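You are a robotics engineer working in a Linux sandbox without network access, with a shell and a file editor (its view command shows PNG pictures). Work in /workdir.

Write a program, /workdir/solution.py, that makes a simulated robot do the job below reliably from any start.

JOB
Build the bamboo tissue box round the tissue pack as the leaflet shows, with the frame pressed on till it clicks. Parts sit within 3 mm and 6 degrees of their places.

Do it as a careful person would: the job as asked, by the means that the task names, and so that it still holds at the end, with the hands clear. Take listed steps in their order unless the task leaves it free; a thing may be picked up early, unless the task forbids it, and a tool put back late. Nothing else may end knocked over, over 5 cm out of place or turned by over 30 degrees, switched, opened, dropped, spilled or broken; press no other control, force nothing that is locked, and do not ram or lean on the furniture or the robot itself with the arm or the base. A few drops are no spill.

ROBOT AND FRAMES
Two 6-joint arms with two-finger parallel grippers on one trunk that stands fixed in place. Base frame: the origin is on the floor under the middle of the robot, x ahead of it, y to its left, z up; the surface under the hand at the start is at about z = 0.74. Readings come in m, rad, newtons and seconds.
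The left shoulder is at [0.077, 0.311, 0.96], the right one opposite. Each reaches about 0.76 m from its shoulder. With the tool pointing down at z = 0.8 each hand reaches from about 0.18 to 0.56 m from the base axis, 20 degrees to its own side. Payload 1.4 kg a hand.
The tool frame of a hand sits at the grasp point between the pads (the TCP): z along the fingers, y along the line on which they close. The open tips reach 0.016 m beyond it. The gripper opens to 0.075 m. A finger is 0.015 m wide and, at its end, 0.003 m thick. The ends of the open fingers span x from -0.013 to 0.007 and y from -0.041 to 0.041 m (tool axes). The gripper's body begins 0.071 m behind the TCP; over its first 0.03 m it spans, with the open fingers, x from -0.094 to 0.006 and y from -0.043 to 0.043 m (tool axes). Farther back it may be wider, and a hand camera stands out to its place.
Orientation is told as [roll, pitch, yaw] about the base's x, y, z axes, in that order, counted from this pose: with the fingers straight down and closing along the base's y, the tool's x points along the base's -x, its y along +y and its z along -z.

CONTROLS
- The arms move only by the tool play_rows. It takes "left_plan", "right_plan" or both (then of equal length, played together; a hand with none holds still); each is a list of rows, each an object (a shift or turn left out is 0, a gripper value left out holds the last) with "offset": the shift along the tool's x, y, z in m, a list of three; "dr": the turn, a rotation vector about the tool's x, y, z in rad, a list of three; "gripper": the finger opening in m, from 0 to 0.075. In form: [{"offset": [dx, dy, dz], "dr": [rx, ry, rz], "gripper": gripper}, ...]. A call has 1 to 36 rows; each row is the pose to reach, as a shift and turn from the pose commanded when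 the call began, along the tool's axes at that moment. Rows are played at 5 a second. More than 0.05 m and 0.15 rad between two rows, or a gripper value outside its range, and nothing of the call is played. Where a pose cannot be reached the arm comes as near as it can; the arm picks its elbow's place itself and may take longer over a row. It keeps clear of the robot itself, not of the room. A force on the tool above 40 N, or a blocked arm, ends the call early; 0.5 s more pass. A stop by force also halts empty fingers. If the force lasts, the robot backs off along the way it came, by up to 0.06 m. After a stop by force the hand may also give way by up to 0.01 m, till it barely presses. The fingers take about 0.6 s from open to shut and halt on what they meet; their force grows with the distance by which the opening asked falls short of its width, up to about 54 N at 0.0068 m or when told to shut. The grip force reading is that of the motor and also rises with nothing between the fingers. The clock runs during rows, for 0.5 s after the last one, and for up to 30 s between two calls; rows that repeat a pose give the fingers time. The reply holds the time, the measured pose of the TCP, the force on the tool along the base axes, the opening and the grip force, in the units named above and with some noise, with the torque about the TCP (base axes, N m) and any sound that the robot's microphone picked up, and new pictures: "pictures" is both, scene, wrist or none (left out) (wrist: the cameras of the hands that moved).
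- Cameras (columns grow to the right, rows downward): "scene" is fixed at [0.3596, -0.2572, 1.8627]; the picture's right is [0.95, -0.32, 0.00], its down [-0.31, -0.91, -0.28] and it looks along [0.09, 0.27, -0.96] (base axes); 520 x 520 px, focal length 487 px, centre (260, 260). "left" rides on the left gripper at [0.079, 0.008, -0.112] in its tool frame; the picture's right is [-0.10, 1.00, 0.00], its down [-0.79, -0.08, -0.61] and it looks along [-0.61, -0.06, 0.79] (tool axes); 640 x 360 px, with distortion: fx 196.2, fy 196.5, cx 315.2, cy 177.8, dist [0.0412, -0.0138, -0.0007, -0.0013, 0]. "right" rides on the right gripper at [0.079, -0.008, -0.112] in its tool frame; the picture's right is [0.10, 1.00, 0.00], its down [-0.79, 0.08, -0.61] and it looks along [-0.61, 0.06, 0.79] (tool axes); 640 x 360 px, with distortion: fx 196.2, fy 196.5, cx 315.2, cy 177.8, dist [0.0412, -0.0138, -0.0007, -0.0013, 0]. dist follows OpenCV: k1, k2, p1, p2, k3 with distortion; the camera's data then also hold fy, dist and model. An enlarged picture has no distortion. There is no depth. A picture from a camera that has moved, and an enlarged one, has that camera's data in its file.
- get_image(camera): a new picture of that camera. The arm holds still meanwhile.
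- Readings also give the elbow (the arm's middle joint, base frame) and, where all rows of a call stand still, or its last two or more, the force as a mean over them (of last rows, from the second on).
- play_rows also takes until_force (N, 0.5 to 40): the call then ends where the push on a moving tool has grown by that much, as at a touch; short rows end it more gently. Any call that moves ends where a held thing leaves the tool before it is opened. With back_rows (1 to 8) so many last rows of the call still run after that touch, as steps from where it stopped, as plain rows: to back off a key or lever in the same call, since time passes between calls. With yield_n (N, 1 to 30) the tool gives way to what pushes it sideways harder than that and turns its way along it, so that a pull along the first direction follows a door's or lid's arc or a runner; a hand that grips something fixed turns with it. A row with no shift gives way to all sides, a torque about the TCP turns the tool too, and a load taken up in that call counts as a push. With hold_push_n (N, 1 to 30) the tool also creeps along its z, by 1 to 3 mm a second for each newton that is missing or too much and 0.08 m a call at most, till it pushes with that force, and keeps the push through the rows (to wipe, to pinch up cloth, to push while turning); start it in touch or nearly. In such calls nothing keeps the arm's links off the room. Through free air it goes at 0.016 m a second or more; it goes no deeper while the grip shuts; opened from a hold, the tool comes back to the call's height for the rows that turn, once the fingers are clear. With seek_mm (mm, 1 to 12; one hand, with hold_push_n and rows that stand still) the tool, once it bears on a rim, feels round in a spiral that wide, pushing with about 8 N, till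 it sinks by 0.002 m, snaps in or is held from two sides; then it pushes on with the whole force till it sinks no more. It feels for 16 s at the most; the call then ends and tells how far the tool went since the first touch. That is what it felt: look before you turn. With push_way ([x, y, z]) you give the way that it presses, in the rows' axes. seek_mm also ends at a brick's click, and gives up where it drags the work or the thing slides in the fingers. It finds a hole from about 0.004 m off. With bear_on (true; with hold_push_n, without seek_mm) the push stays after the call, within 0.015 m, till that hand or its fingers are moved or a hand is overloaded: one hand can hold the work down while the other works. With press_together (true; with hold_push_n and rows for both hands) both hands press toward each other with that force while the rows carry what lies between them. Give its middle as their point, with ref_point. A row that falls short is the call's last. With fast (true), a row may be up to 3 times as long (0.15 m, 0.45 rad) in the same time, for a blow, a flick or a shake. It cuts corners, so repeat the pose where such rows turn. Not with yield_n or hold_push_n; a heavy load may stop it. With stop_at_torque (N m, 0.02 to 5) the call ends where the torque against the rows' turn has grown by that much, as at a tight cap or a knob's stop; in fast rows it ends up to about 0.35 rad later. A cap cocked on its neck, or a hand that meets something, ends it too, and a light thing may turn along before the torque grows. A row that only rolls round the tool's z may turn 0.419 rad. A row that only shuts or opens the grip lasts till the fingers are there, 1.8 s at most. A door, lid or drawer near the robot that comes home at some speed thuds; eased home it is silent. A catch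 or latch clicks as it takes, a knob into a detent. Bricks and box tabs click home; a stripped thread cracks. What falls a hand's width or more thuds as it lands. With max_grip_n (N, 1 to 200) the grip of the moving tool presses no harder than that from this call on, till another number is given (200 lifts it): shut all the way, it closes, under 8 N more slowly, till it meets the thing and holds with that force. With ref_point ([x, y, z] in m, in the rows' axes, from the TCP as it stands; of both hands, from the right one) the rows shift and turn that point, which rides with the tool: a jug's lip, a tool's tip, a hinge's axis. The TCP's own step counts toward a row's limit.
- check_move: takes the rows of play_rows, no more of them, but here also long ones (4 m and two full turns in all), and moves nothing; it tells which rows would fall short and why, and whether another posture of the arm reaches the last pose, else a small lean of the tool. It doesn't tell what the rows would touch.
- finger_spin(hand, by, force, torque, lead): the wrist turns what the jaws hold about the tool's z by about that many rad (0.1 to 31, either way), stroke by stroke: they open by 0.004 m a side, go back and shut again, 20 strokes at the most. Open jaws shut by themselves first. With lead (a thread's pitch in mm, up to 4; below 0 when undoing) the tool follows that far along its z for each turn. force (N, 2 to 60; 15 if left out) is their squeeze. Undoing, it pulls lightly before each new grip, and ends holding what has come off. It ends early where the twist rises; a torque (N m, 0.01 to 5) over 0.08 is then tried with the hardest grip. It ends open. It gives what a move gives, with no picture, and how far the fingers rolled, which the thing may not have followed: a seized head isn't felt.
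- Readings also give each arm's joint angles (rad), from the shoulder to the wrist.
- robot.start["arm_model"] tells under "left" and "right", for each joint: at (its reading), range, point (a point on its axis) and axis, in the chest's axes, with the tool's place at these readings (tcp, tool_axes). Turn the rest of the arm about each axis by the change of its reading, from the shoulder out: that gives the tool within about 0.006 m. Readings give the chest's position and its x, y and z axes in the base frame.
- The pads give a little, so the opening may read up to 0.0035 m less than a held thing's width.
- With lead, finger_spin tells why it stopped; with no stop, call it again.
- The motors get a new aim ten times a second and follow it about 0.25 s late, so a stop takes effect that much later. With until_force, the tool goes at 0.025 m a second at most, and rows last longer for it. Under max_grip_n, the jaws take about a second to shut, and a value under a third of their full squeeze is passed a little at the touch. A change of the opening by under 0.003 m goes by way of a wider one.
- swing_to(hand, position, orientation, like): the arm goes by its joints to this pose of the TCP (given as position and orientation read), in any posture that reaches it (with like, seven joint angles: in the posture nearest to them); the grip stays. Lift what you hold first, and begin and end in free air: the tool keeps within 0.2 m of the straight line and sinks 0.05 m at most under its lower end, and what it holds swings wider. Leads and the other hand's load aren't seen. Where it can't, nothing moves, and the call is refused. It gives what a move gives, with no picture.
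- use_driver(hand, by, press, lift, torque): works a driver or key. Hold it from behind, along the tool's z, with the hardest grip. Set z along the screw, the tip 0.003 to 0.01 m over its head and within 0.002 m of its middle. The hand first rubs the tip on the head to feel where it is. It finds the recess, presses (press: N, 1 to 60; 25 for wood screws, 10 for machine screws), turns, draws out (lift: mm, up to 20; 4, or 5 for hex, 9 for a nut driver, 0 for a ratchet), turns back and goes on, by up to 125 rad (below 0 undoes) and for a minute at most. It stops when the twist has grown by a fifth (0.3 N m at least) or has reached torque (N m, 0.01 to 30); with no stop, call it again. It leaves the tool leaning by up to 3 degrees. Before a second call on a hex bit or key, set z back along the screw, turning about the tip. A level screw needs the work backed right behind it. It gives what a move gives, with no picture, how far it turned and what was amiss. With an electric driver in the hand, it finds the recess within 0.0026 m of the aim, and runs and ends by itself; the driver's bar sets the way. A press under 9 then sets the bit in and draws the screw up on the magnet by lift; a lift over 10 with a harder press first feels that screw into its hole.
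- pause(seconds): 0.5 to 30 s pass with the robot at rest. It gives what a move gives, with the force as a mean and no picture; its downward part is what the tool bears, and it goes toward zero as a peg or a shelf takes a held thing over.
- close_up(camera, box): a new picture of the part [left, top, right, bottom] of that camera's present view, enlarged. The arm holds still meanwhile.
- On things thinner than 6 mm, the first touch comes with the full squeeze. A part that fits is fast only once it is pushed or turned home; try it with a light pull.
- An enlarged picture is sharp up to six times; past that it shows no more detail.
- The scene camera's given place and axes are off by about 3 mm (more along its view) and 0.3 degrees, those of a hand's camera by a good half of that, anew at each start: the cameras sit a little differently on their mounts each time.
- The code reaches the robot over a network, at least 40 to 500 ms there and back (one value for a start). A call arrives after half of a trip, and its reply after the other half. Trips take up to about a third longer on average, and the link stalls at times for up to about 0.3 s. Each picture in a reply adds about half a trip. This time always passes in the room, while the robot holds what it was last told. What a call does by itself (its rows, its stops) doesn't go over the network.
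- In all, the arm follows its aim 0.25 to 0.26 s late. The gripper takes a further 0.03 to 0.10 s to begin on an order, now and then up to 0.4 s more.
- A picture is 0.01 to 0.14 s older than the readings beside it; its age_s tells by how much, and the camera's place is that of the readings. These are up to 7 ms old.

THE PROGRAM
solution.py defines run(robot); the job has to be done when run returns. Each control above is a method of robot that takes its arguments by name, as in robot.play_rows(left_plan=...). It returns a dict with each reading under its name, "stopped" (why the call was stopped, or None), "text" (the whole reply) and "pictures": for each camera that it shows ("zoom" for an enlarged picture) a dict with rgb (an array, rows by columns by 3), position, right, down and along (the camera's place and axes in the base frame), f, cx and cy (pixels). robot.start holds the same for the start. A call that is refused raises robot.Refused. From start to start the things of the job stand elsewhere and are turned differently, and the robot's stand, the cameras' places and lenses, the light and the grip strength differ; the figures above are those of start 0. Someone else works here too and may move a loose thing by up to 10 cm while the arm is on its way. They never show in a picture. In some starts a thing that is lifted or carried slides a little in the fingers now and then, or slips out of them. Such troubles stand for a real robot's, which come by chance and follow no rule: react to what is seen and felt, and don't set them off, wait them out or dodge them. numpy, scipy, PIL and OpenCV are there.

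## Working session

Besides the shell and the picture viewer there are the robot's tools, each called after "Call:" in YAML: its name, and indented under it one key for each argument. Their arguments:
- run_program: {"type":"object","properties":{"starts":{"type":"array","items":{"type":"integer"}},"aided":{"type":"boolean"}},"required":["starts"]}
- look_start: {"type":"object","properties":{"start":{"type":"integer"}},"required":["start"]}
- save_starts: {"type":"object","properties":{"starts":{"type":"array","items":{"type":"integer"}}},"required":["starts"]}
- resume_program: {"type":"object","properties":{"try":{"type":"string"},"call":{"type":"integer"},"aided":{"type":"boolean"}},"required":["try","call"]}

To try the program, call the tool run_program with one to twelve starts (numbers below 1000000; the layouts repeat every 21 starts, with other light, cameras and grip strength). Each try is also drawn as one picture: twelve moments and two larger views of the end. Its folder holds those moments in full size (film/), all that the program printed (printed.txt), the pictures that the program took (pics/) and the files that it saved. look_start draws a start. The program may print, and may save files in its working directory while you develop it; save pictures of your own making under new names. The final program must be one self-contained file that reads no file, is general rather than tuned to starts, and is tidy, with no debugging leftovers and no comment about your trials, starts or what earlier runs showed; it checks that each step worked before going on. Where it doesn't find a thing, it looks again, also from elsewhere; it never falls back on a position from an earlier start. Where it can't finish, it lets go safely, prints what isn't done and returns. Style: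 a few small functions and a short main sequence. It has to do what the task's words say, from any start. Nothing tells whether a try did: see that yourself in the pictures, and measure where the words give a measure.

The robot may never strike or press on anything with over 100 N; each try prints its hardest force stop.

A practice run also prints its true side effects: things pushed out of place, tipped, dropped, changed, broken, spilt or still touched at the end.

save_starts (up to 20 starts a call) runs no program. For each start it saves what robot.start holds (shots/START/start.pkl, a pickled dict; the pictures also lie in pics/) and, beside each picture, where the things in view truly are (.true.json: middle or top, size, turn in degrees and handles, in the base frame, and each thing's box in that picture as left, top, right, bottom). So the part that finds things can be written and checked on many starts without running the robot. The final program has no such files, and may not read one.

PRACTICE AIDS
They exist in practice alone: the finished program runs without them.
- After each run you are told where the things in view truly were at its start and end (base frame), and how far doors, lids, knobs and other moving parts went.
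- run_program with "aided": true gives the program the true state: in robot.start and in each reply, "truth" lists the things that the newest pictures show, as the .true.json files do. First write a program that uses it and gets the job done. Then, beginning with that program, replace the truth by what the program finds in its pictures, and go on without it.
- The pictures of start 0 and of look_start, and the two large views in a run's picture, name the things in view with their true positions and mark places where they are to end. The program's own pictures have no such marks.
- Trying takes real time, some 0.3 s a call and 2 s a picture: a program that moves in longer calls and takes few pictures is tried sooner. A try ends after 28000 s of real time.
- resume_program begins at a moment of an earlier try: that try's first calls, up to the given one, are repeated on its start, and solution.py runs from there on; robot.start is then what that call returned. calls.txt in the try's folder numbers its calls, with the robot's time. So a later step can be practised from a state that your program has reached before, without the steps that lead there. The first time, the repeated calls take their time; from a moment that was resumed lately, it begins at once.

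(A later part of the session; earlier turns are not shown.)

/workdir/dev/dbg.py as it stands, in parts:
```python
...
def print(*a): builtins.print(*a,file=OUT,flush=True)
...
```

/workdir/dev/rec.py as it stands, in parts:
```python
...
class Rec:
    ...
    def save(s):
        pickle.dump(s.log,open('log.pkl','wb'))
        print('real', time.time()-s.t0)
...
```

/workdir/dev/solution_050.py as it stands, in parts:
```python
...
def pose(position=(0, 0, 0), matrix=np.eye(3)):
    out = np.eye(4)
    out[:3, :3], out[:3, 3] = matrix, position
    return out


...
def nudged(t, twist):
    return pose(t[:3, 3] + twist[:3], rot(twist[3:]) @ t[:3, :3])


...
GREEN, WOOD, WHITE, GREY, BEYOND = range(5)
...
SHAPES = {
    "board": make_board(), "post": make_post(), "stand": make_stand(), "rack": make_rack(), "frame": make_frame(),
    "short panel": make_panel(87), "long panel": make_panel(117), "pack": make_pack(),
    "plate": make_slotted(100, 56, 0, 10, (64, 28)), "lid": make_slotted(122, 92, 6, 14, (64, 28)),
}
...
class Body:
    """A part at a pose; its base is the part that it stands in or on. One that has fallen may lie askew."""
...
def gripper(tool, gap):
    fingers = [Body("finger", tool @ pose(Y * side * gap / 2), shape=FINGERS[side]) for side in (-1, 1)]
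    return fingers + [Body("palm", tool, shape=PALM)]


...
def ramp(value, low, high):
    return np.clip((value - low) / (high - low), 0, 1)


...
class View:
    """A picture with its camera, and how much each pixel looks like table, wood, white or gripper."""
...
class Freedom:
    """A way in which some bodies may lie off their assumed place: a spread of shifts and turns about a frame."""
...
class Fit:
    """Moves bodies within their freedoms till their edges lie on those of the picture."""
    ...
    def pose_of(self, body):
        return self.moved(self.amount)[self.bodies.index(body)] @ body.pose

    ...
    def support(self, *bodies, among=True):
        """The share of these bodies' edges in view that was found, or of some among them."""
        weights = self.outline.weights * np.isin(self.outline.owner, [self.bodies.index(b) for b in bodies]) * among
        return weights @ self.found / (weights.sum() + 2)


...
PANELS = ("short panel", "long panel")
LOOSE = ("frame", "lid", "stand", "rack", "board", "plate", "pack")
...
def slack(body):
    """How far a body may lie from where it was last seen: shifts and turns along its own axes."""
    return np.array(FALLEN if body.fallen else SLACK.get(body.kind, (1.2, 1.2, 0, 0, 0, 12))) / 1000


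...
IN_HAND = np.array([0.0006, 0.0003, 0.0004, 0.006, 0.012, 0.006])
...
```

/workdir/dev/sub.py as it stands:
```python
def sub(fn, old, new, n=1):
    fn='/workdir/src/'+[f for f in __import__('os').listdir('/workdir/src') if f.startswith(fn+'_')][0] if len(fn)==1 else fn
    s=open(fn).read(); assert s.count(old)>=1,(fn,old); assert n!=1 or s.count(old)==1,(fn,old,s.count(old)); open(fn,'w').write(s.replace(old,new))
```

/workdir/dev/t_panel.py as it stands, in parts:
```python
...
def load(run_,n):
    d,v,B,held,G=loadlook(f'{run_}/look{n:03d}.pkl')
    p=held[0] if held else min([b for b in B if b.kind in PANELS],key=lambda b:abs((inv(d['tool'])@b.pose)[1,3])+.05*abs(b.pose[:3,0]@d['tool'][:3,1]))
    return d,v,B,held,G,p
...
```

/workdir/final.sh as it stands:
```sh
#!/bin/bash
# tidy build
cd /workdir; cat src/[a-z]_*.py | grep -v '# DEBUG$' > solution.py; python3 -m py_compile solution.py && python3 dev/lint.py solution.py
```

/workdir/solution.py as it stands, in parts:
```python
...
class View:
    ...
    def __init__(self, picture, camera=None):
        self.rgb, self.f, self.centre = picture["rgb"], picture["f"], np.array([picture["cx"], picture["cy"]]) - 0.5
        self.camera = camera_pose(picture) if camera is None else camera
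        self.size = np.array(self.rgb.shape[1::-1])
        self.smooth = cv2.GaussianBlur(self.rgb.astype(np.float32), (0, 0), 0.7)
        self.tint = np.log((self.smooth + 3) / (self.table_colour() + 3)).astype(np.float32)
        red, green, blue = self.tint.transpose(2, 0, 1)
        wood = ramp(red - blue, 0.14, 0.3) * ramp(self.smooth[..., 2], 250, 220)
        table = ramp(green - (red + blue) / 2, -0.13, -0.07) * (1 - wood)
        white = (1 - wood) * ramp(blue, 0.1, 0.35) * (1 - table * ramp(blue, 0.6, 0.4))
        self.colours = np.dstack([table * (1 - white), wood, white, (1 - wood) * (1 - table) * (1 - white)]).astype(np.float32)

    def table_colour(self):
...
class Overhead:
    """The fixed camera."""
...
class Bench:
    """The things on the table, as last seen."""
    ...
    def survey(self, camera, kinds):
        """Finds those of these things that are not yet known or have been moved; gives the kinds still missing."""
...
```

View /tmp/a.jpg

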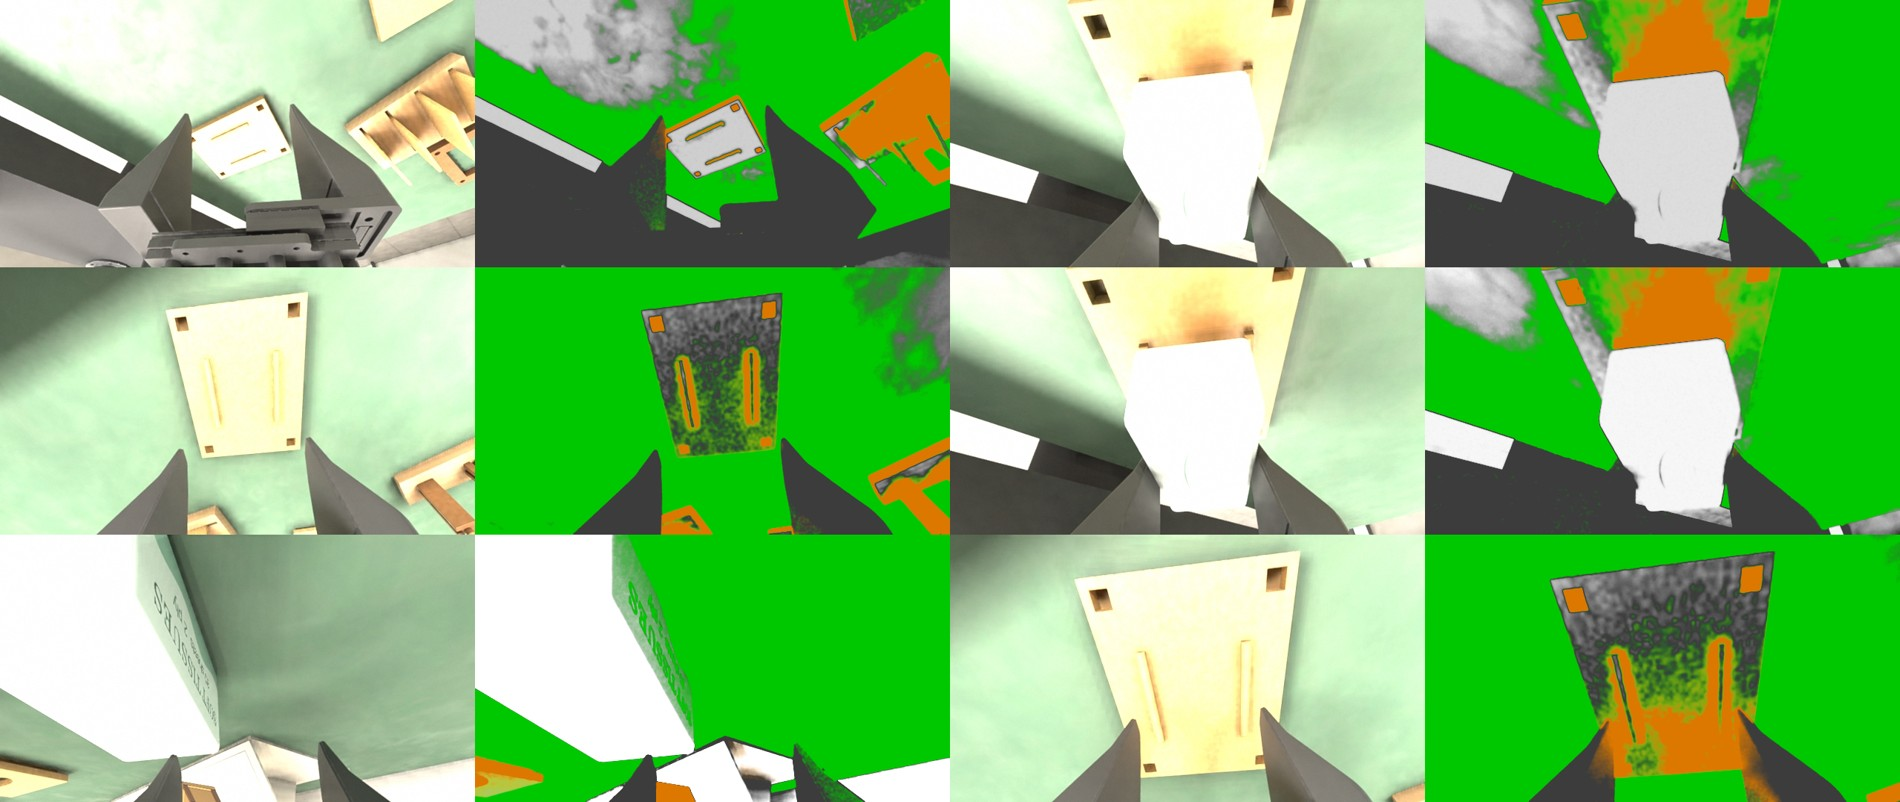

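```bash
cd /workdir; export OMP_NUM_THREADS=1 OPENBLAS_NUM_THREADS=1; grep -n "colours\|\.tint" src/d_bench.py src/f_plan.py src/b_shapes.py; cat dev/t_surv.py; ls shots | wc -l; cat src/d_bench.py
```

```text
src/d_bench.py:64:    """The picture's colours, laid out on the table's grid."""
src/d_bench.py:67:    return sample(view.colours, pixels) * view.inside(pixels, 0)[..., None].astype(np.float32)
src/d_bench.py:70:def likely_poses(view, colours, group, count=3):
src/d_bench.py:73:    contrast = np.maximum(colours[..., WOOD], colours[..., WHITE] * (len(group) > 1)) - colours[..., GREEN]
src/d_bench.py:75:        contrast = colours[..., WHITE] - colours[..., GREEN]
src/d_bench.py:140:        change = cv2.dilate(ramp(norm(self.view.tint - self.first.tint, axis=2), 0.12, 0.25), np.ones((5, 5)))
src/d_bench.py:180:    def search(self, camera, view, colours, group):
src/d_bench.py:185:        for at in likely_poses(view, colours, moved_to(group, levelled(group[0].pose))):
src/d_bench.py:207:        colours, sought, missing = plan_view(view), [], []
src/d_bench.py:208:        blank_out(view, colours, [body for body in self.bodies if (body.base or body).kind not in kinds and body.pose[2, 3] < TABLE + 0.02])
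src/d_bench.py:218:                    blank_out(view, colours, group)
src/d_bench.py:222:            near = self.search(camera, view, colours, group)
src/d_bench.py:226:            blank_out(view, colours, group)
src/d_bench.py:234:def blank_out(view, colours, bodies):
src/d_bench.py:237:            paint(colours, cells(shadow(view, solid)), (0, 0, 0, 1))
src/d_bench.py:298:    down, right = np.gradient(view.tint, axis=(0, 1))
src/d_bench.py:301:    edges *= changes * sharp * cv2.dilate(view.colours[..., colour], np.ones((3, 3))) / (np.abs(edges) + 1e-9)
src/d_bench.py:313:    red = np.clip(12 * (view.tint[..., 0] - view.tint[..., 1] - 0.45), -0.5, 0.5) * (kind == "post")
src/d_bench.py:314:    return view.colours[..., colour] * np.where(due, 1 + red, 1.6) - 1
exec(open('dev/lib.py').read())
class Fake:
    def __init__(s,i): s.p=loadpic(f'shots/{i}/pics/000_scene.png')
    def get_image(s,camera): return {'pictures':{'scene':s.p}}
    def close_up(s,camera,box): return {'pictures':{'zoom':s.p}}
import io,contextlib
for i in map(int,sys.argv[1:]):
    t=time.time(); b=Bench(Fake(i)); o=io.StringIO()
    with contextlib.redirect_stdout(o): m=b.survey()
    T=truebodies(truth(i)); e=''
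    for x in b.bodies:
        c=[t_ for t_ in T if t_.kind==x.kind]
        if not c: continue
        d=min(np.linalg.norm(x.pose[:2,3]-t_.pose[:2,3]) for t_ in c)
        if d>.013: e+=f' {x.kind}:{d*1000:.0f}'
    print(i,'missing',m,'off',e,f'{time.time()-t:.0f}s',[l[7:] for l in o.getvalue().split('\n') if l.startswith('search')])
100


# ---------------------------------------------------------------- what lies where on the table

NEAR_CORNER, FAR_CORNER = np.array([0.1, -0.76]), np.array([0.96, 0.76])
CELL = 0.002
GRID = tuple(((FAR_CORNER - NEAR_CORNER) / CELL).round().astype(int))
SLACK = {"post": (0.3, 0.3, 0, 5, 5, 25), "short panel": (1.5, 0.5, 0, 20, 0, 5), "long panel": (1.5, 0.5, 0, 20, 0, 5)}
FALLEN = (7, 7, 7, 80, 80, 80)
PANELS = ("short panel", "long panel")
LOOSE = ("frame", "lid", "stand", "rack", "board", "plate", "pack")
Match = namedtuple("Match", "support pose notches")


class Trouble(Exception):
    """A step did not go as planned."""


def cells(points):
    return np.clip(((points[..., :2] - NEAR_CORNER) / CELL).round().astype(int), 0, np.array(GRID) - 1)


def paint(image, indices, value):
    cv2.fillConvexPoly(image, cv2.convexHull(indices[:, ::-1].astype(np.int32)), value)


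def grown(image, width):
    size = 2 * round(width / CELL) + 1
    return cv2.dilate(image, cv2.getStructuringElement(cv2.MORPH_ELLIPSE, (size, size)))


def slack(body):
    """How far a body may lie from where it was last seen: shifts and turns along its own axes."""
    return np.array(FALLEN if body.fallen else SLACK.get(body.kind, (1.2, 1.2, 0, 0, 0, 12))) / 1000


def levelled(at, height=TABLE):
    return flat(*at[:2, 3], height, yaw_of(at))


def as_packed(kind, at):
    """A thing as it comes with the kit, with the parts that stand in it."""
    body = Body(kind, at)
    if kind == "stand":
        return [body] + [Body("post", at @ flat(x / 1000, 0, 0.018), body) for x in STAND_PLACES]
    if kind == "rack":
        kinds = ("short panel", "short panel", "long panel", "long panel")
        return [body] + [Body(k, at @ flat(0, y / 1000, 0.006), body) for k, y in zip(kinds, RACK_PLACES)]
    return [body]


def moved_to(group, at):
    motion = at @ inv(group[0].pose)
    return [Body(body.kind, motion @ body.pose) for body in group]


def shadow(view, points):
    """Where the camera sees these points against the table."""
    eye = view.camera[:3, 3]
    return eye + (points - eye) * (TABLE - eye[2]) / (points[:, 2:] - eye[2])


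def plan_view(view):
    """The picture's colours, laid out on the table's grid."""
    spots = np.dstack([*(np.indices(GRID) * CELL + NEAR_CORNER[:, None, None]), np.full(GRID, TABLE)])
    pixels = view.project(spots)
    return sample(view.colours, pixels) * view.inside(pixels, 0)[..., None].astype(np.float32)


def likely_poses(view, colours, group, count=3):
    """The poses at which the group's silhouette best matches the plan view."""
    start, half = group[0].pose, 80
    contrast = np.maximum(colours[..., WOOD], colours[..., WHITE] * (len(group) > 1)) - colours[..., GREEN]
    if group[0].shape.colour == WHITE:
        contrast = colours[..., WHITE] - colours[..., GREEN]
    found = []
    for yaw in np.arange(-12, 12) * math.pi / 24:
        at = pose(start[:3, 3], rot(Z * yaw) @ start[:3, :3])
        inner = np.zeros((2 * half + 1,) * 2, np.float32)
        for body in moved_to(group, at):
            for solid in body.solids():
                paint(inner, ((shadow(view, solid) - at[:3, 3])[:, :2] / CELL).round() + half, 1)
        rim = grown(inner, 0.008) - inner
        score = cv2.filter2D(contrast, -1, inner / inner.sum() - rim / rim.sum(), borderType=cv2.BORDER_CONSTANT)
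        for _ in range(count):
            cell = np.array(np.unravel_index(score.argmax(), GRID))
            found.append((score.max(), pose((*(cell * CELL + NEAR_CORNER), at[2, 3]), at[:3, :3])))
            cv2.circle(score, (int(cell[1]), int(cell[0])), 25, -9, -1)
    best = []
    for score, at in sorted(found, key=lambda pair: -pair[0]):
        if score > 0.6 and len(best) < count and all(norm(at[:3, 3] - other[:3, 3]) > 0.04 for other in best):
            best.append(at)
    return best


def box_round(pixels, size, least, aspect=1.0):
    """A part of a picture that holds these pixels, to be enlarged."""
    low, high = np.clip(pixels.min(axis=0), 0, size), np.clip(pixels.max(axis=0), 0, size)
    extent = np.minimum(max(least, *((high - low) * (1, aspect))) / np.array([1, aspect]), size)
    corner = np.clip((low + high - extent) / 2, 0, size - extent)
    return [int(v) for v in (*corner, *(corner + extent))]


def fit_group(view, group, others, shift, turn):
    """Fits a thing and what stands in it to a picture; gives the share of its edges found, and its parts' poses."""
    middle = pose(group[0].pose[:3, 3])
    scale = Freedom(group, middle, np.r_[0.006 * (middle - view.camera)[:3, 3], 0, 0, 0][:, None])
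    whole = Freedom(group, middle, (shift, shift, 0, 0, 0, turn))
    fit = Fit(view, group + others, [scale, whole] + [Freedom([body], body.pose, slack(body)) for body in group[1:]])
    return fit.support(*group), [inv(fit.motions()[0]) @ fit.pose_of(body) for body in group]


class Relief:
    """The heights of some bodies over the table's grid, with a narrow and with a wide margin round them."""

    def __init__(self, bodies, margin=0.002):
        heights = np.full(GRID, TABLE, np.float32)
        for solid in sorted((solid for body in bodies for solid in body.solids()), key=lambda s: s[:, 2].max()):
            paint(heights, cells(solid), float(solid[:, 2].max()))
        self.narrow, self.wide = grown(heights, margin), grown(heights, margin + 0.006) + margin + 0.003

    def clears(self, points, wide=False):
        rows, columns = cells(points).T
        return bool((points[:, 2] > (self.wide if wide else self.narrow)[rows, columns]).all())


class Overhead:
    """The fixed camera."""

    def __init__(self, robot):
        self.robot, self.view, self.first = robot, None, None

    def overview(self):
        self.view = View(self.robot.get_image(camera="scene")["pictures"]["scene"])
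        self.first = self.first or self.view
        return self.view

    def changes(self, view):
        """For each pixel of a close-up, whether anything has changed about there since the first picture."""
        change = cv2.dilate(ramp(norm(self.view.tint - self.first.tint, axis=2), 0.12, 0.25), np.ones((5, 5)))
        pixels = np.indices(view.size[::-1])[::-1].reshape(2, -1).T
        return sample(change, self.view.project(view.camera[:3, 3] + view.rays(pixels)).reshape(*view.size[::-1], 2))

    def picture(self, points):
        pixels = self.view.project(points)
        box = box_round(np.vstack([pixels - 8, pixels + 8]), self.view.size, max(88, 0.2 * self.view.f))
        return View(self.robot.close_up(camera="scene", box=box)["pictures"]["zoom"])


class Bench:
    """The things on the table, as last seen."""

    def __init__(self):
        self.bodies = []

    def all(self, *kinds):
        return [body for body in self.bodies if body.kind in kinds]

    def group(self, body):
        return [body] + [other for other in self.bodies if other.base is body]

    def without(self, *bodies):
        return [body for body in self.bodies if body not in bodies]

    def shift(self, body, at):
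        motion = at @ inv(body.pose)
        for member in self.group(body):
            member.pose = motion @ member.pose

    def drop(self, body):
        """Takes a part to have fallen straight down on what lies under it."""
        body.pose, body.base, body.fallen = landed(body.kind, body.pose, Z, self.without(body)), None, True

    def rest(self, body, sight):
        """Moves a fallen part along the line of sight to where it would rest, if it was seen about there."""
        at = landed(body.kind, body.pose, sight, self.without(body))
        if np.abs(Body(body.kind, at).points() - body.points()).max() < 0.0045:
            body.pose, body.fallen = at, at[2, 3] > TABLE + 0.001 or not upright(at)

    def search(self, camera, view, colours, group):
        """Looks for a group all over the table; gives the close-up in which it was found, or None."""
        others, known, kind, trials = self.without(*group), group[0] in self.bodies, group[0].kind, []
        quarters, halves = (0, 1) if kind in ("rack", "board") else (0,), (0, 2) if kind == "rack" and not known else (0,)
        skips = (0, -0.055, 0.055) if kind == "stand" else (0,)
        for at in likely_poses(view, colours, moved_to(group, levelled(group[0].pose))):
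            guesses = [turned(at, k) @ pose(X * skip) for k in quarters for skip in skips]
            trials += [fit_group(view, moved_to(group, guess), others, 0.006, 0.08) for guess in guesses]
            if max(support for support, _ in trials) > 0.8:
                break
        for rough, (at, *_) in sorted(trials, key=lambda trial: -trial[0])[:2]:
            near = camera.picture(np.vstack([body.points() for body in moved_to(group, at)]))
            fits = [fit_group(near, moved_to(group, turned(at, k)), others, 0.003, 0.04) for k in halves]
            support, poses = max(fits, key=lambda trial: trial[0])
            print("search", kind, np.round([t[0] for t in trials], 2), np.round([t[0] for t in fits], 2))  # DEBUG
            if support + max(0, rough - 0.8) > 0.68:
                if not known:
                    for body, at in zip(group, poses):
                        body.pose = at
                elif np.abs(Body(kind, poses[0]).points() - group[0].points()).max() > 0.003:
                    self.shift(group[0], poses[0])
                return near
        return None

    def survey(self, camera, kinds):
        """Finds those of these things that are not yet known or have been moved; gives the kinds still missing."""
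        view = camera.overview()
        colours, sought, missing = plan_view(view), [], []
        blank_out(view, colours, [body for body in self.bodies if (body.base or body).kind not in kinds and body.pose[2, 3] < TABLE + 0.02])
        for kind in kinds:
            known = self.all(kind)
            if not known:
                sought.append(as_packed(kind, flat(0.5, 0, TABLE)))
            else:
                group = self.group(known[0])
                support, poses = fit_group(view, group, self.without(*group), 0.003, 0.03)
                print("still", kind, round(support, 2), mm(gap_between(poses[0], group[0].pose)))  # DEBUG
                if support > (0.75 if len(group) == 1 else 0.6) and norm(gap_between(poses[0], group[0].pose)[:3]) < 0.005:
                    blank_out(view, colours, group)
                else:
                    sought.append(group)
        for group in sought:
            near = self.search(camera, view, colours, group)
            if near is None:
                missing.append(group[0].kind)
                continue
            blank_out(view, colours, group)
            if group[0] not in self.bodies:
                self.bodies += group
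                for post in [body for body in group if body.kind == "post"]:
                    post.pose = find_grooves(near, post, self.without(post)).pose
        return missing


def blank_out(view, colours, bodies):
    for body in bodies:
        for solid in body.solids():
            paint(colours, cells(shadow(view, solid)), (0, 0, 0, 1))


def fit_alone(view, body, at, others):
    """Fits a part to a picture from this pose; for a post it also tells how well the notches in its ends were found."""
    guess = Body(body.kind, at)
    fit = Fit(view, [guess] + others, [Freedom([guess], at, slack(body))])
    x, y, z = np.abs(apply(inv(at), fit.rest) * 1000 - Z * 37.5).T
    notches = (np.minimum(x, y) < 2.8) & (np.abs(z - 37.5) < 0.1)
    return Match(fit.support(guess), fit.pose_of(guess), fit.support(guess, among=notches))


def find_grooves(view, post, others, trust=0.0):
    """The best match of all the ways in which a post can face; the way assumed so far starts with this much trust."""
    best = []
    for end in [post.pose] if upright(post.pose) else [post.pose, post.pose @ pose(Z * 0.075, rot(X * math.pi))]:
        matches = [fit_alone(view, post, turned(end, quarter), others) for quarter in range(4)]
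        print("grooves", np.round([m.support for m in matches], 2), np.round([m.notches for m in matches], 2))  # DEBUG
        best.append(max(matches, key=lambda match: match.support / 2 + match.notches + trust * (match is matches[0])))
    return max(best, key=lambda match: match.support)


# ---------------------------------------------------------------- parts that have fallen


def landed(kind, at, way, others):
    """Where a part lies once it has come down along this line on its nearest face, far enough to be borne under its middle."""
    axes, box, heights = np.vstack([at[:3, :3].T, -at[:3, :3].T]), hull_points(kind), Relief(others).narrow
    lean = np.cross(axes[axes[:, 2].argmax()], Z)
    level = rot(lean * math.asin(norm(lean)) / (norm(lean) + 1e-9)) @ at[:3, :3]
    at = pose(apply(at, box.mean(axis=0)) - level @ box.mean(axis=0), level)
    levels = apply(at, box)[:, 2]
    underside = box[levels < levels.min() + 1e-4]
    for height in np.linspace(TABLE + 0.12, TABLE, 121):
        trial = shifted(at, way / way[2] * (height - levels.min()))
        borne = underside[heights[tuple(cells(apply(trial, underside)).T)] > height - 0.0005]
        if len(borne) and (np.abs(borne.mean(axis=0) - underside.mean(axis=0)) < np.ptp(underside, axis=0) / 4 + 1e-6).all():
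            break
    return trial


def askew(post, holes):
    """Poses in which a post may have come to stand at the nearest of these holes: on its rim, or leaning in it."""
    hole = min(holes, key=lambda at: norm(gap_between(at, post.pose) / FALLEN))
    ways = [rot(Z * k * math.pi / 4) @ X for k in range(8)]
    stances = ((0.006, 0.01, 0), (0.013, 0.01, 0), (0, 0.002, 0.2))
    return [hole @ pose(way * out + Z * up, rot(way * lean)) for way in ways for out, up, lean in stances]


def aligned(view, bodies):
    """Corrects a picture's camera by the bodies in it; gives copies of them, moved to where it shows them."""
    groups = [[body] + [other for other in bodies if other.base is body] for body in bodies if not body.base]
    freedoms = [Freedom(group, group[0].pose, (0.0015, 0.0015, 0, 0, 0, 0.015)) for group in groups]
    fit = Fit(view, bodies, [Freedom(bodies, np.eye(4), (0.005, 0.005, 0.008, 0, 0, 0))] + freedoms)
    back = inv(fit.motions()[0])
    view.camera = back @ view.camera
    return [Body(body.kind, back @ fit.pose_of(body)) for body in bodies]


def new_edges(view, changes, bodies, colour):
    """The sharp edges of a colour that are new in a picture and not due to the bodies, as cosine and sine of their doubled angle."""
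    down, right = np.gradient(view.tint, axis=(0, 1))
    edges = ((right + 1j * down) ** 2).sum(axis=2)
    sharp = ramp(cv2.morphologyEx(np.abs(edges) ** 0.5, cv2.MORPH_TOPHAT, np.ones((7, 7))), 0.015, 0.08)
    edges *= changes * sharp * cv2.dilate(view.colours[..., colour], np.ones((3, 3))) / (np.abs(edges) + 1e-9)
    edges = np.dstack([edges.real, edges.imag])
    for pixel in view.project(Outline(view, bodies).points):
        cv2.circle(edges, pixel.round().astype(int), 3, (0, 0), -1)
    return edges


def new_patches(view, bodies, kind):
    """How much each pixel's colour speaks for a part of this kind besides the bodies; posts are redder than the other wood."""
    colour, due = SHAPES[kind].colour, np.zeros(view.size[::-1], np.uint8)
    for solid in (solid for body in bodies if body.shape.colour == colour for solid in body.solids()):
        paint(due, view.project(solid).round()[:, ::-1], 1)
    red = np.clip(12 * (view.tint[..., 0] - view.tint[..., 1] - 0.45), -0.5, 0.5) * (kind == "post")
    return view.colours[..., colour] * np.where(due, 1 + red, 1.6) - 1


def templates(view, body):
    """The edges and the patch that a body adds to a picture of half size, about the pixel of its middle."""
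    outline, middle = Outline(view, [body]), view.project(body.points().mean(axis=0))
    half = int(np.abs(view.project(body.points()) - middle).max() / 2) + 2
    edges, patch = np.zeros((2 * half + 1,) * 2, np.complex64), np.zeros((2 * half + 1,) * 2, np.float32)
    offsets = ((view.project(outline.points) - middle) / 2).round().astype(int) + half
    np.add.at(edges, tuple(offsets.T[::-1]), (outline.normals @ (1, 1j)) ** 2 * outline.weights)
    for solid in body.solids():
        paint(patch, ((view.project(solid) - middle) / 2).round()[:, ::-1] + half, 1)
    return edges.real, edges.imag, patch * float(outline.weights.sum() / patch.sum() / 2)


def likely_falls(camera, kind, centre, others):
    """For each way in which a part may be turned, how well it explains a picture of this place at best, and in which pose."""
    view = camera.picture(centre + 0.24 * np.array([X, -X, Y, -Y]))
    changes, others = camera.changes(view), aligned(view, others)
    images = cv2.split(cv2.pyrDown(np.dstack([new_edges(view, changes, others, SHAPES[kind].colour), new_patches(view, others, kind)])))
    eye, middle = view.camera[:3, 3], np.vstack(SHAPES[kind].corners).mean(axis=0)
    for lean, yaw in itertools.product((0, math.pi / 2) if kind == "post" else (0,), np.arange(48) * math.pi / 48):
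        turn = rot(Z * yaw) @ rot(X * lean)
        spot = centre + Z * (turn @ middle)[2]
        kernels = templates(view, Body(kind, pose(spot - turn @ middle, turn)))
        score = sum(cv2.filter2D(image, -1, kernel, borderType=cv2.BORDER_CONSTANT) for image, kernel in zip(images, kernels))
        _, peak, _, pixel = cv2.minMaxLoc(score)
        ray = view.rays(2 * np.array([pixel]))[0]
        yield peak, pose(eye + ray * (spot[2] - eye[2]) / ray[2] - turn @ middle, turn)


def find_at(camera, body, poses, others):
    """Tells whether a fallen part lies at one of these poses, and if so puts it there."""
    view = camera.picture(np.vstack([Body(body.kind, at).points() for at in poses]))
    others = aligned(view, others)
    fits = [(fit_alone(view, body, at, others), at) for at in poses]
    print("   find_at", body.kind, [(round(float(m.support), 2), round(float(norm((m.pose - at)[:3, 3]) * 1000))) for m, at in fits])  # DEBUG
    fits = [(match.support, at) for match, at in fits if match.support > 0.75 and norm((match.pose - at)[:2, 3]) < 0.01]
    if fits:
        body.pose = max(fits, key=lambda fit: fit[0])[1]
    return bool(fits)


def examine(camera, kind, at, others):
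    """Looks closely at a likely pose of a fallen part; gives the share of its own edges found, and where it then lies."""
    view = camera.picture(Body(kind, at).points())
    others, sight = aligned(view, others), apply(at, hull_points(kind)).mean(axis=0) - view.camera[:3, 3]
    guess, quarters = Body(kind, at, fallen=True), (0, 0.33, 0.67) if kind == "post" and upright(at) else (0,)
    matches = [fit_alone(view, guess, landed(kind, turned(at, quarter), sight, others), others) for quarter in quarters]
    guess.pose = max(matches, key=lambda match: match.support).pose
    if kind == "post":
        guess.pose = find_grooves(view, guess, others).pose
    fit = Fit(view, [guess] + others, [Freedom([guess], guess.pose, slack(guess) / 4)])
    own = KDTree(view.project(Outline(view, others).points)).query(fit.pixels(fit.amount))[0] > 5
    print("   anywhere", kind, round(fit.support(guess), 2), round(fit.support(guess, among=own), 2), guess.pose[:3, 3] * 1000, upright(guess.pose))  # DEBUG
    return fit.support(guess, among=own), landed(kind, fit.pose_of(guess), sight, others)


def find_anywhere(camera, body, others):
    """Looks all over the table for a fallen part, and closely at the likeliest places; tells whether it was found."""
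    matches, tried, best = [], [], 0.64
    for x, y in [body.pose[:2, 3], *itertools.product((0.36, 0.66), (-0.36, 0, 0.36))]:
        matches += likely_falls(camera, body.kind, np.array([x, y, TABLE + 0.015]), others)
    matches = [(peak / (0.3 + norm((at - body.pose)[:2, 3])), at) for peak, at in matches if at[0, 3] < 0.81]
    for _, at in sorted(matches, key=lambda match: -match[0]):
        if len(tried) < 6 and best < 0.85 and all(norm(gap_between(at, other) / (0.02, 0.02, 1, 1, 1, 1.6)) > 1 for other in tried):
            tried.append(at)
            support, at = examine(camera, body.kind, at, others)
            if support > best:
                best, body.pose = support, at
    return best > 0.64
```

```bash
cd /workdir; export OMP_NUM_THREADS=1 OPENBLAS_NUM_THREADS=1; cat > dev/t_glare.py <<'E'
import sys,pickle,glob,random,time; sys.path.insert(0,'dev')
import numpy as np
import solution_050 as S
from solution_050 import *
files=sorted(glob.glob('runs/0[345]*/look*.pkl')); random.seed(1); random.shuffle(files)
part=int(sys.argv[1]); files=sorted(glob.glob('runs/051*/look*.pkl'))[part::2]+files[part::2]
t0=time.time(); out=[]; n=0
for f in files:
    if time.time()-t0>100: break
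    try: d=pickle.load(open(f,'rb'))
    except Exception: continue
    n+=1
    rgb=d['rgb'][::3,::3].astype(np.float32)
    g=(ramp(rgb[...,0],246,253)*ramp(rgb[...,0]-rgb[...,2],8,24)*(rgb[...,2]>185)).mean()
    if g<0.025: continue
    res=[]
    for var in 'OA':
        v=View(dict(rgb=d['rgb'],f=d['f'],cx=d['centre'][0]+.5,cy=d['centre'][1]+.5),d['camera'])
        if var!='O':
            glare=ramp(v.smooth[...,0],246,253)*ramp(v.smooth[...,0]-v.smooth[...,2],8,24)
            v.colours[...,GREEN]*=1-glare; v.colours[...,GREY]*=1-glare; v.colours[...,WOOD]=np.maximum(v.colours[...,WOOD],glare)
        B=[(Body(b[0],b[1]),b[2]) for b in d['bodies'] if b[0] in SHAPES and b[0] not in('finger','gripper','housing')]
        B=[(b,h) for b,h in B if b.kind in LOOSE+PANELS+('post',)]
        things=[b for b,h in B if not h]; held=[b for b,h in B if h]
        true=[b.pose for b,h in B]
        rng=np.random.default_rng(n); e=rng.normal(size=6)*([.0012]*3+[.005]*3)
        M=nudged(d['tool'],e)@inv(d['tool'])
        for b in things: b.pose=M@b.pose
        fr=[Freedom(things,pose(d['tool'][:3,3]),[.0016]*3+[.007]*3)]+[Freedom([b],b.pose,slack(b)) for b in things]+[Freedom(held,d['tool'],IN_HAND) for b in held]
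        fit=Fit(v,things+held+gripper(d['tool'],d['gap']),fr)
        res.append([(b.kind,h,fit.support(b),fit.outline.weights[fit.outline.owner==fit.bodies.index(b)].sum(),fit.pose_of(b),norm(t[:2,3]-d['tool'][:2,3])) for (b,h),t in zip(B,true)])
    out.append((f,g,res))
print(n,len(out)); pickle.dump(out,open(f'/tmp/gl{part}.pkl','wb'))
E
python3 dev/t_glare.py 0 & python3 dev/t_glare.py 1; wait
cat > /tmp/q.py <<'E'
import pickle,numpy as np,collections
R=pickle.load(open('/tmp/gl0.pkl','rb'))+pickle.load(open('/tmp/gl1.pkl','rb'))
K=collections.defaultdict(list)
for f,g,(o,a) in R:
    for x,y in zip(o,a):
        if x[3]>25 and x[5]<0.12: K[x[0],x[1]].append((x[2],y[2],np.linalg.norm((x[4]-y[4])[:3,3])*1000,f))
for k,v in sorted(K.items()):
    A=np.array([r[:3] for r in v]); print(k,len(A),'old',np.percentile(A[:,0],[0,5,50]).round(2),'new',np.percentile(A[:,1],[0,5,50]).round(2),'diff',np.percentile(A[:,1]-A[:,0],[0,5,50,95,100]).round(2),'mm',np.percentile(A[:,2],[50,95,100]).round(2))
for k,v in K.items():
    for r in v:
        if r[1]-r[0]<-.06 or r[2]>1.2 or '051' in r[3]: print(k,np.round(r[:3],2),r[3])
E
python3 /tmp/q.py
```

```text
5268 147
6380 148
('board', False) 67 old [0.26 0.28 0.92] new [0.45 0.75 0.92] diff [-0.02 -0.    0.    0.56  0.63] mm [0.   0.21 3.73]
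('board', True) 6 old [0.71 0.71 0.79] new [0.95 0.95 0.95] diff [0.   0.01 0.16 0.24 0.24] mm [0.01 0.03 0.03]
('frame', False) 6 old [0.81 0.82 0.86] new [0.81 0.82 0.86] diff [-0. -0.  0.  0.  0.] mm [0.   0.03 0.04]
('frame', True) 5 old [0.89 0.9  0.95] new [0.89 0.9  0.95] diff [0. 0. 0. 0. 0.] mm [0. 0. 0.]
('lid', False) 29 old [0.57 0.77 0.94] new [0.75 0.82 0.94] diff [-0.   -0.    0.    0.    0.35] mm [0.   0.02 0.02]
('lid', True) 6 old [0.53 0.58 0.78] new [0.71 0.72 0.78] diff [-0.   -0.    0.    0.13  0.18] mm [0.   0.19 0.25]
('long panel', False) 36 old [0.63 0.79 0.93] new [0.63 0.81 0.93] diff [-0.01 -0.    0.    0.01  0.14] mm [0.01 0.08 0.3 ]
('long panel', True) 18 old [0.72 0.74 0.92] new [0.72 0.74 0.92] diff [-0.   -0.    0.    0.01  0.05] mm [0. 0. 0.]
('pack', False) 78 old [0.15 0.46 0.94] new [0.15 0.46 0.94] diff [-0.01 -0.    0.    0.    0.02] mm [0.   0.02 0.11]
('pack', True) 18 old [0.39 0.39 0.54] new [0.47 0.47 0.56] diff [-0.   -0.    0.    0.13  0.13] mm [0.   0.09 0.09]
('plate', False) 31 old [0.37 0.46 0.75] new [0.37 0.47 0.75] diff [-0.   -0.    0.    0.    0.01] mm [0.   0.02 0.04]
('plate', True) 1 old [0.9 0.9 0.9] new [0.91 0.91 0.91] diff [0.01 0.01 0.01 0.01 0.01] mm [0.01 0.01 0.01]
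('post', False) 115 old [0.41 0.73 0.91] new [0.41 0.73 0.91] diff [-0.01 -0.    0.    0.    0.11] mm [0.   0.24 0.55]
('post', True) 35 old [0.44 0.69 0.9 ] new [0.44 0.69 0.9 ] diff [-0.01 -0.    0.    0.    0.  ] mm [0.   0.02 0.03]
('rack', False) 58 old [0.58 0.7  0.9 ] new [0.69 0.72 0.94] diff [-0.02 -0.    0.    0.14  0.36] mm [0.   0.04 0.59]
('short panel', False) 21 old [0.72 0.85 0.9 ] new [0.72 0.85 0.91] diff [-0.01 -0.    0.    0.    0.07] mm [0.   0.03 0.1 ]
('short panel', True) 2 old [0.88 0.88 0.9 ] new [0.88 0.88 0.9 ] diff [0. 0. 0. 0. 0.] mm [0. 0. 0.]
('stand', False) 31 old [0.44 0.55 0.96] new [0.64 0.75 0.97] diff [-0.   -0.    0.    0.35  0.39] mm [0.   0.55 0.64]
('board', False) [0.69 0.89 0.27] runs/051_start432/look003.pkl
('board', False) [0.67 0.93 0.07] runs/051_start432/look013.pkl
('board', False) [0.56 0.93 0.04] runs/051_start432/look017.pkl
('board', False) [0.26 0.79 0.04] runs/051_start432/look023.pkl
('board', False) [0.33 0.88 0.1 ] runs/051_start432/look025.pkl
('board', False) [0.49 0.9  0.04] runs/051_start432/look014.pkl
('board', False) [0.34 0.9  0.06] runs/051_start432/look024.pkl
('board', False) [0.28 0.74 0.11] runs/051_start432/look026.pkl
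('board', False) [0.29 0.92 0.05] runs/051_start432/look012.pkl
('board', False) [0.48 0.9  0.07] runs/051_start432/look014.pkl
('board', False) [0.34 0.9  0.04] runs/051_start432/look024.pkl
('board', False) [0.28 0.74 0.08] runs/051_start432/look026.pkl
('board', False) [0.89 0.89 0.  ] runs/031_start135/look051.pkl
('board', False) [0.29 0.92 0.17] runs/051_start432/look012.pkl
('board', False) [0.35 0.88 0.23] runs/051_start432/look025.pkl
('board', False) [0.28 0.78 3.73] runs/051_start432/look023.pkl
('board', False) [0.69 0.88 0.23] runs/051_start432/look003.pkl
('board', True) [0.71 0.95 0.03] runs/051_start432/look015.pkl
('board', True) [0.79 0.95 0.01] runs/051_start432/look016.pkl
('board', True) [0.71 0.95 0.03] runs/051_start432/look015.pkl
('board', True) [0.79 0.95 0.01] runs/051_start432/look016.pkl
('pack', True) [0.39 0.48 0.03] runs/051_start432/look023.pkl
('pack', True) [0.43 0.56 0.07] runs/051_start432/look025.pkl
('pack', True) [0.44 0.55 0.09] runs/051_start432/look024.pkl
('pack', True) [0.4  0.47 0.04] runs/051_start432/look026.pkl
('pack', True) [0.44 0.55 0.09] runs/051_start432/look024.pkl
('pack', True) [0.4  0.47 0.04] runs/051_start432/look026.pkl
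('pack', True) [0.43 0.56 0.07] runs/051_start432/look025.pkl
('pack', True) [0.39 0.48 0.03] runs/051_start432/look023.pkl
('stand', False) [0.97 0.97 0.  ] runs/038_start323/look051.pkl
('stand', False) [0.7  0.86 0.25] runs/051_start432/look028.pkl
('stand', False) [0.7  0.87 0.3 ] runs/051_start432/look028.pkl
('post', True) [0.91 0.91 0.  ] runs/031_start135/look051.pkl
('pack', False) [0.63 0.63 0.  ] runs/051_start432/look018.pkl
('pack', False) [0.63 0.63 0.01] runs/051_start432/look018.pkl
('pack', False) [0.59 0.59 0.11] runs/051_start432/look028.pkl
('pack', False) [0.96 0.96 0.  ] runs/031_start135/look051.pkl
('pack', False) [0.59 0.59 0.11] runs/051_start432/look028.pkl
('post', False) [0.87 0.87 0.  ] runs/038_start323/look051.pkl
('post', False) [0.93 0.93 0.1 ] runs/051_start432/look028.pkl
('post', False) [0.95 0.95 0.11] runs/051_start432/look028.pkl
('post', False) [0.94 0.94 0.  ] runs/031_start135/look051.pkl
('post', False) [0.93 0.93 0.1 ] runs/051_start432/look028.pkl
('post', False) [0.95 0.95 0.11] runs/051_start432/look028.pkl
('plate', False) [0.95 0.95 0.  ] runs/046_start356/look051.pkl
```

```bash
cd /workdir; export OMP_NUM_THREADS=1 OPENBLAS_NUM_THREADS=1; python3 - <<'E'
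exec(open('dev/sub.py').read())
sub('c','''        self.colours = np.dstack([table * (1 - white), wood, white, (1 - wood) * (1 - table) * (1 - white)]).astype(np.float32)
''','''        glaring_wood = ramp(self.smooth[..., 0], 246, 253) * ramp(self.smooth[..., 0] - self.smooth[..., 2], 8, 24)
        dull = (1 - white) * (1 - glaring_wood)
        self.colours = np.dstack([table * dull, np.maximum(wood, glaring_wood), white, (1 - wood) * (1 - table) * dull]).astype(np.float32)
''')
E
./final.sh; diff solution.py dev/solution_050.py; cat > /tmp/s.py <<'E'
import sys,pickle,glob; sys.path[:0]=['.','dev']
import numpy as np, solution as N, solution_050 as O
R=[]
for f in glob.glob('shots/*/start.pkl'):
    p=pickle.load(open(f,'rb'))['pictures']['scene']
    R.append(((np.abs(N.View(p).colours-O.View(p).colours).max(2)>.3).sum(),f,p))
R.sort(key=lambda r:-r[0]); print(len(R),[r[0] for r in R[:12]])
class Fake:
    def __init__(s,p): s.p=p
    def get_image(s,camera): return {'pictures':{'scene':s.p}}
    def close_up(s,camera,box): return {'pictures':{'zoom':s.p}}
for n,f,p in R[:5]:
    o=[]
    for M in (O,N):
        b=M.Bench(); m=b.survey(M.Overhead(Fake(p)),M.LOOSE); o.append((m,{x.kind:x.pose for x in b.bodies}))
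    print(f,n,o[0][0],o[1][0],max(np.linalg.norm((o[0][1][k]-o[1][1][k])[:3,3]) for k in o[0][1] if k in o[1][1]).round(4))
E
timeout 150 python3 /tmp/s.py
```

```text
2178 lines; longest 140 ; prints 2
406,408c406
<         glaring_wood = ramp(self.smooth[..., 0], 246, 253) * ramp(self.smooth[..., 0] - self.smooth[..., 2], 8, 24)
<         dull = (1 - white) * (1 - glaring_wood)
<         self.colours = np.dstack([table * dull, np.maximum(wood, glaring_wood), white, (1 - wood) * (1 - table) * dull]).astype(np.float32)
---
>         self.colours = np.dstack([table * (1 - white), wood, white, (1 - wood) * (1 - table) * (1 - white)]).astype(np.float32)
100 [np.int64(15153), np.int64(14748), np.int64(13478), np.int64(9885), np.int64(7996), np.int64(7340), np.int64(7152), np.int64(6834), np.int64(5640), np.int64(5308), np.int64(4110), np.int64(3456)]
shots/208/start.pkl 15153 ['stand', 'board', 'pack'] ['stand', 'board', 'pack'] 0.0
shots/2/start.pkl 14748 [] [] 0.0
shots/23/start.pkl 13478 [] [] 0.0
shots/214/start.pkl 9885 [] [] 0.0
shots/39/start.pkl 7996 [] [] 0.0
```

```bash
cd /workdir; export OMP_NUM_THREADS=1 OPENBLAS_NUM_THREADS=1; cat > /tmp/s2.py <<'E'
import sys,pickle,glob; sys.path[:0]=['.','dev']
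import numpy as np, solution as N, solution_050 as O
from PIL import Image
rows=[]
for i in (208,2):
    p=pickle.load(open(f'shots/{i}/start.pkl','rb'))['pictures']['scene']
    P=np.array([[0,200,0],[220,120,0],[255,255,255],[60,60,60]])
    rows.append(np.hstack([p['rgb']]+[(M.View(p).colours@P).clip(0,255).astype(np.uint8) for M in (O,N)]))
w=min(r.shape[1] for r in rows)
Image.fromarray(np.vstack([r[:,:w] for r in rows])).save('/tmp/a.jpg',quality=90)
E
python3 /tmp/s2.py
```

```text
(no output)
```

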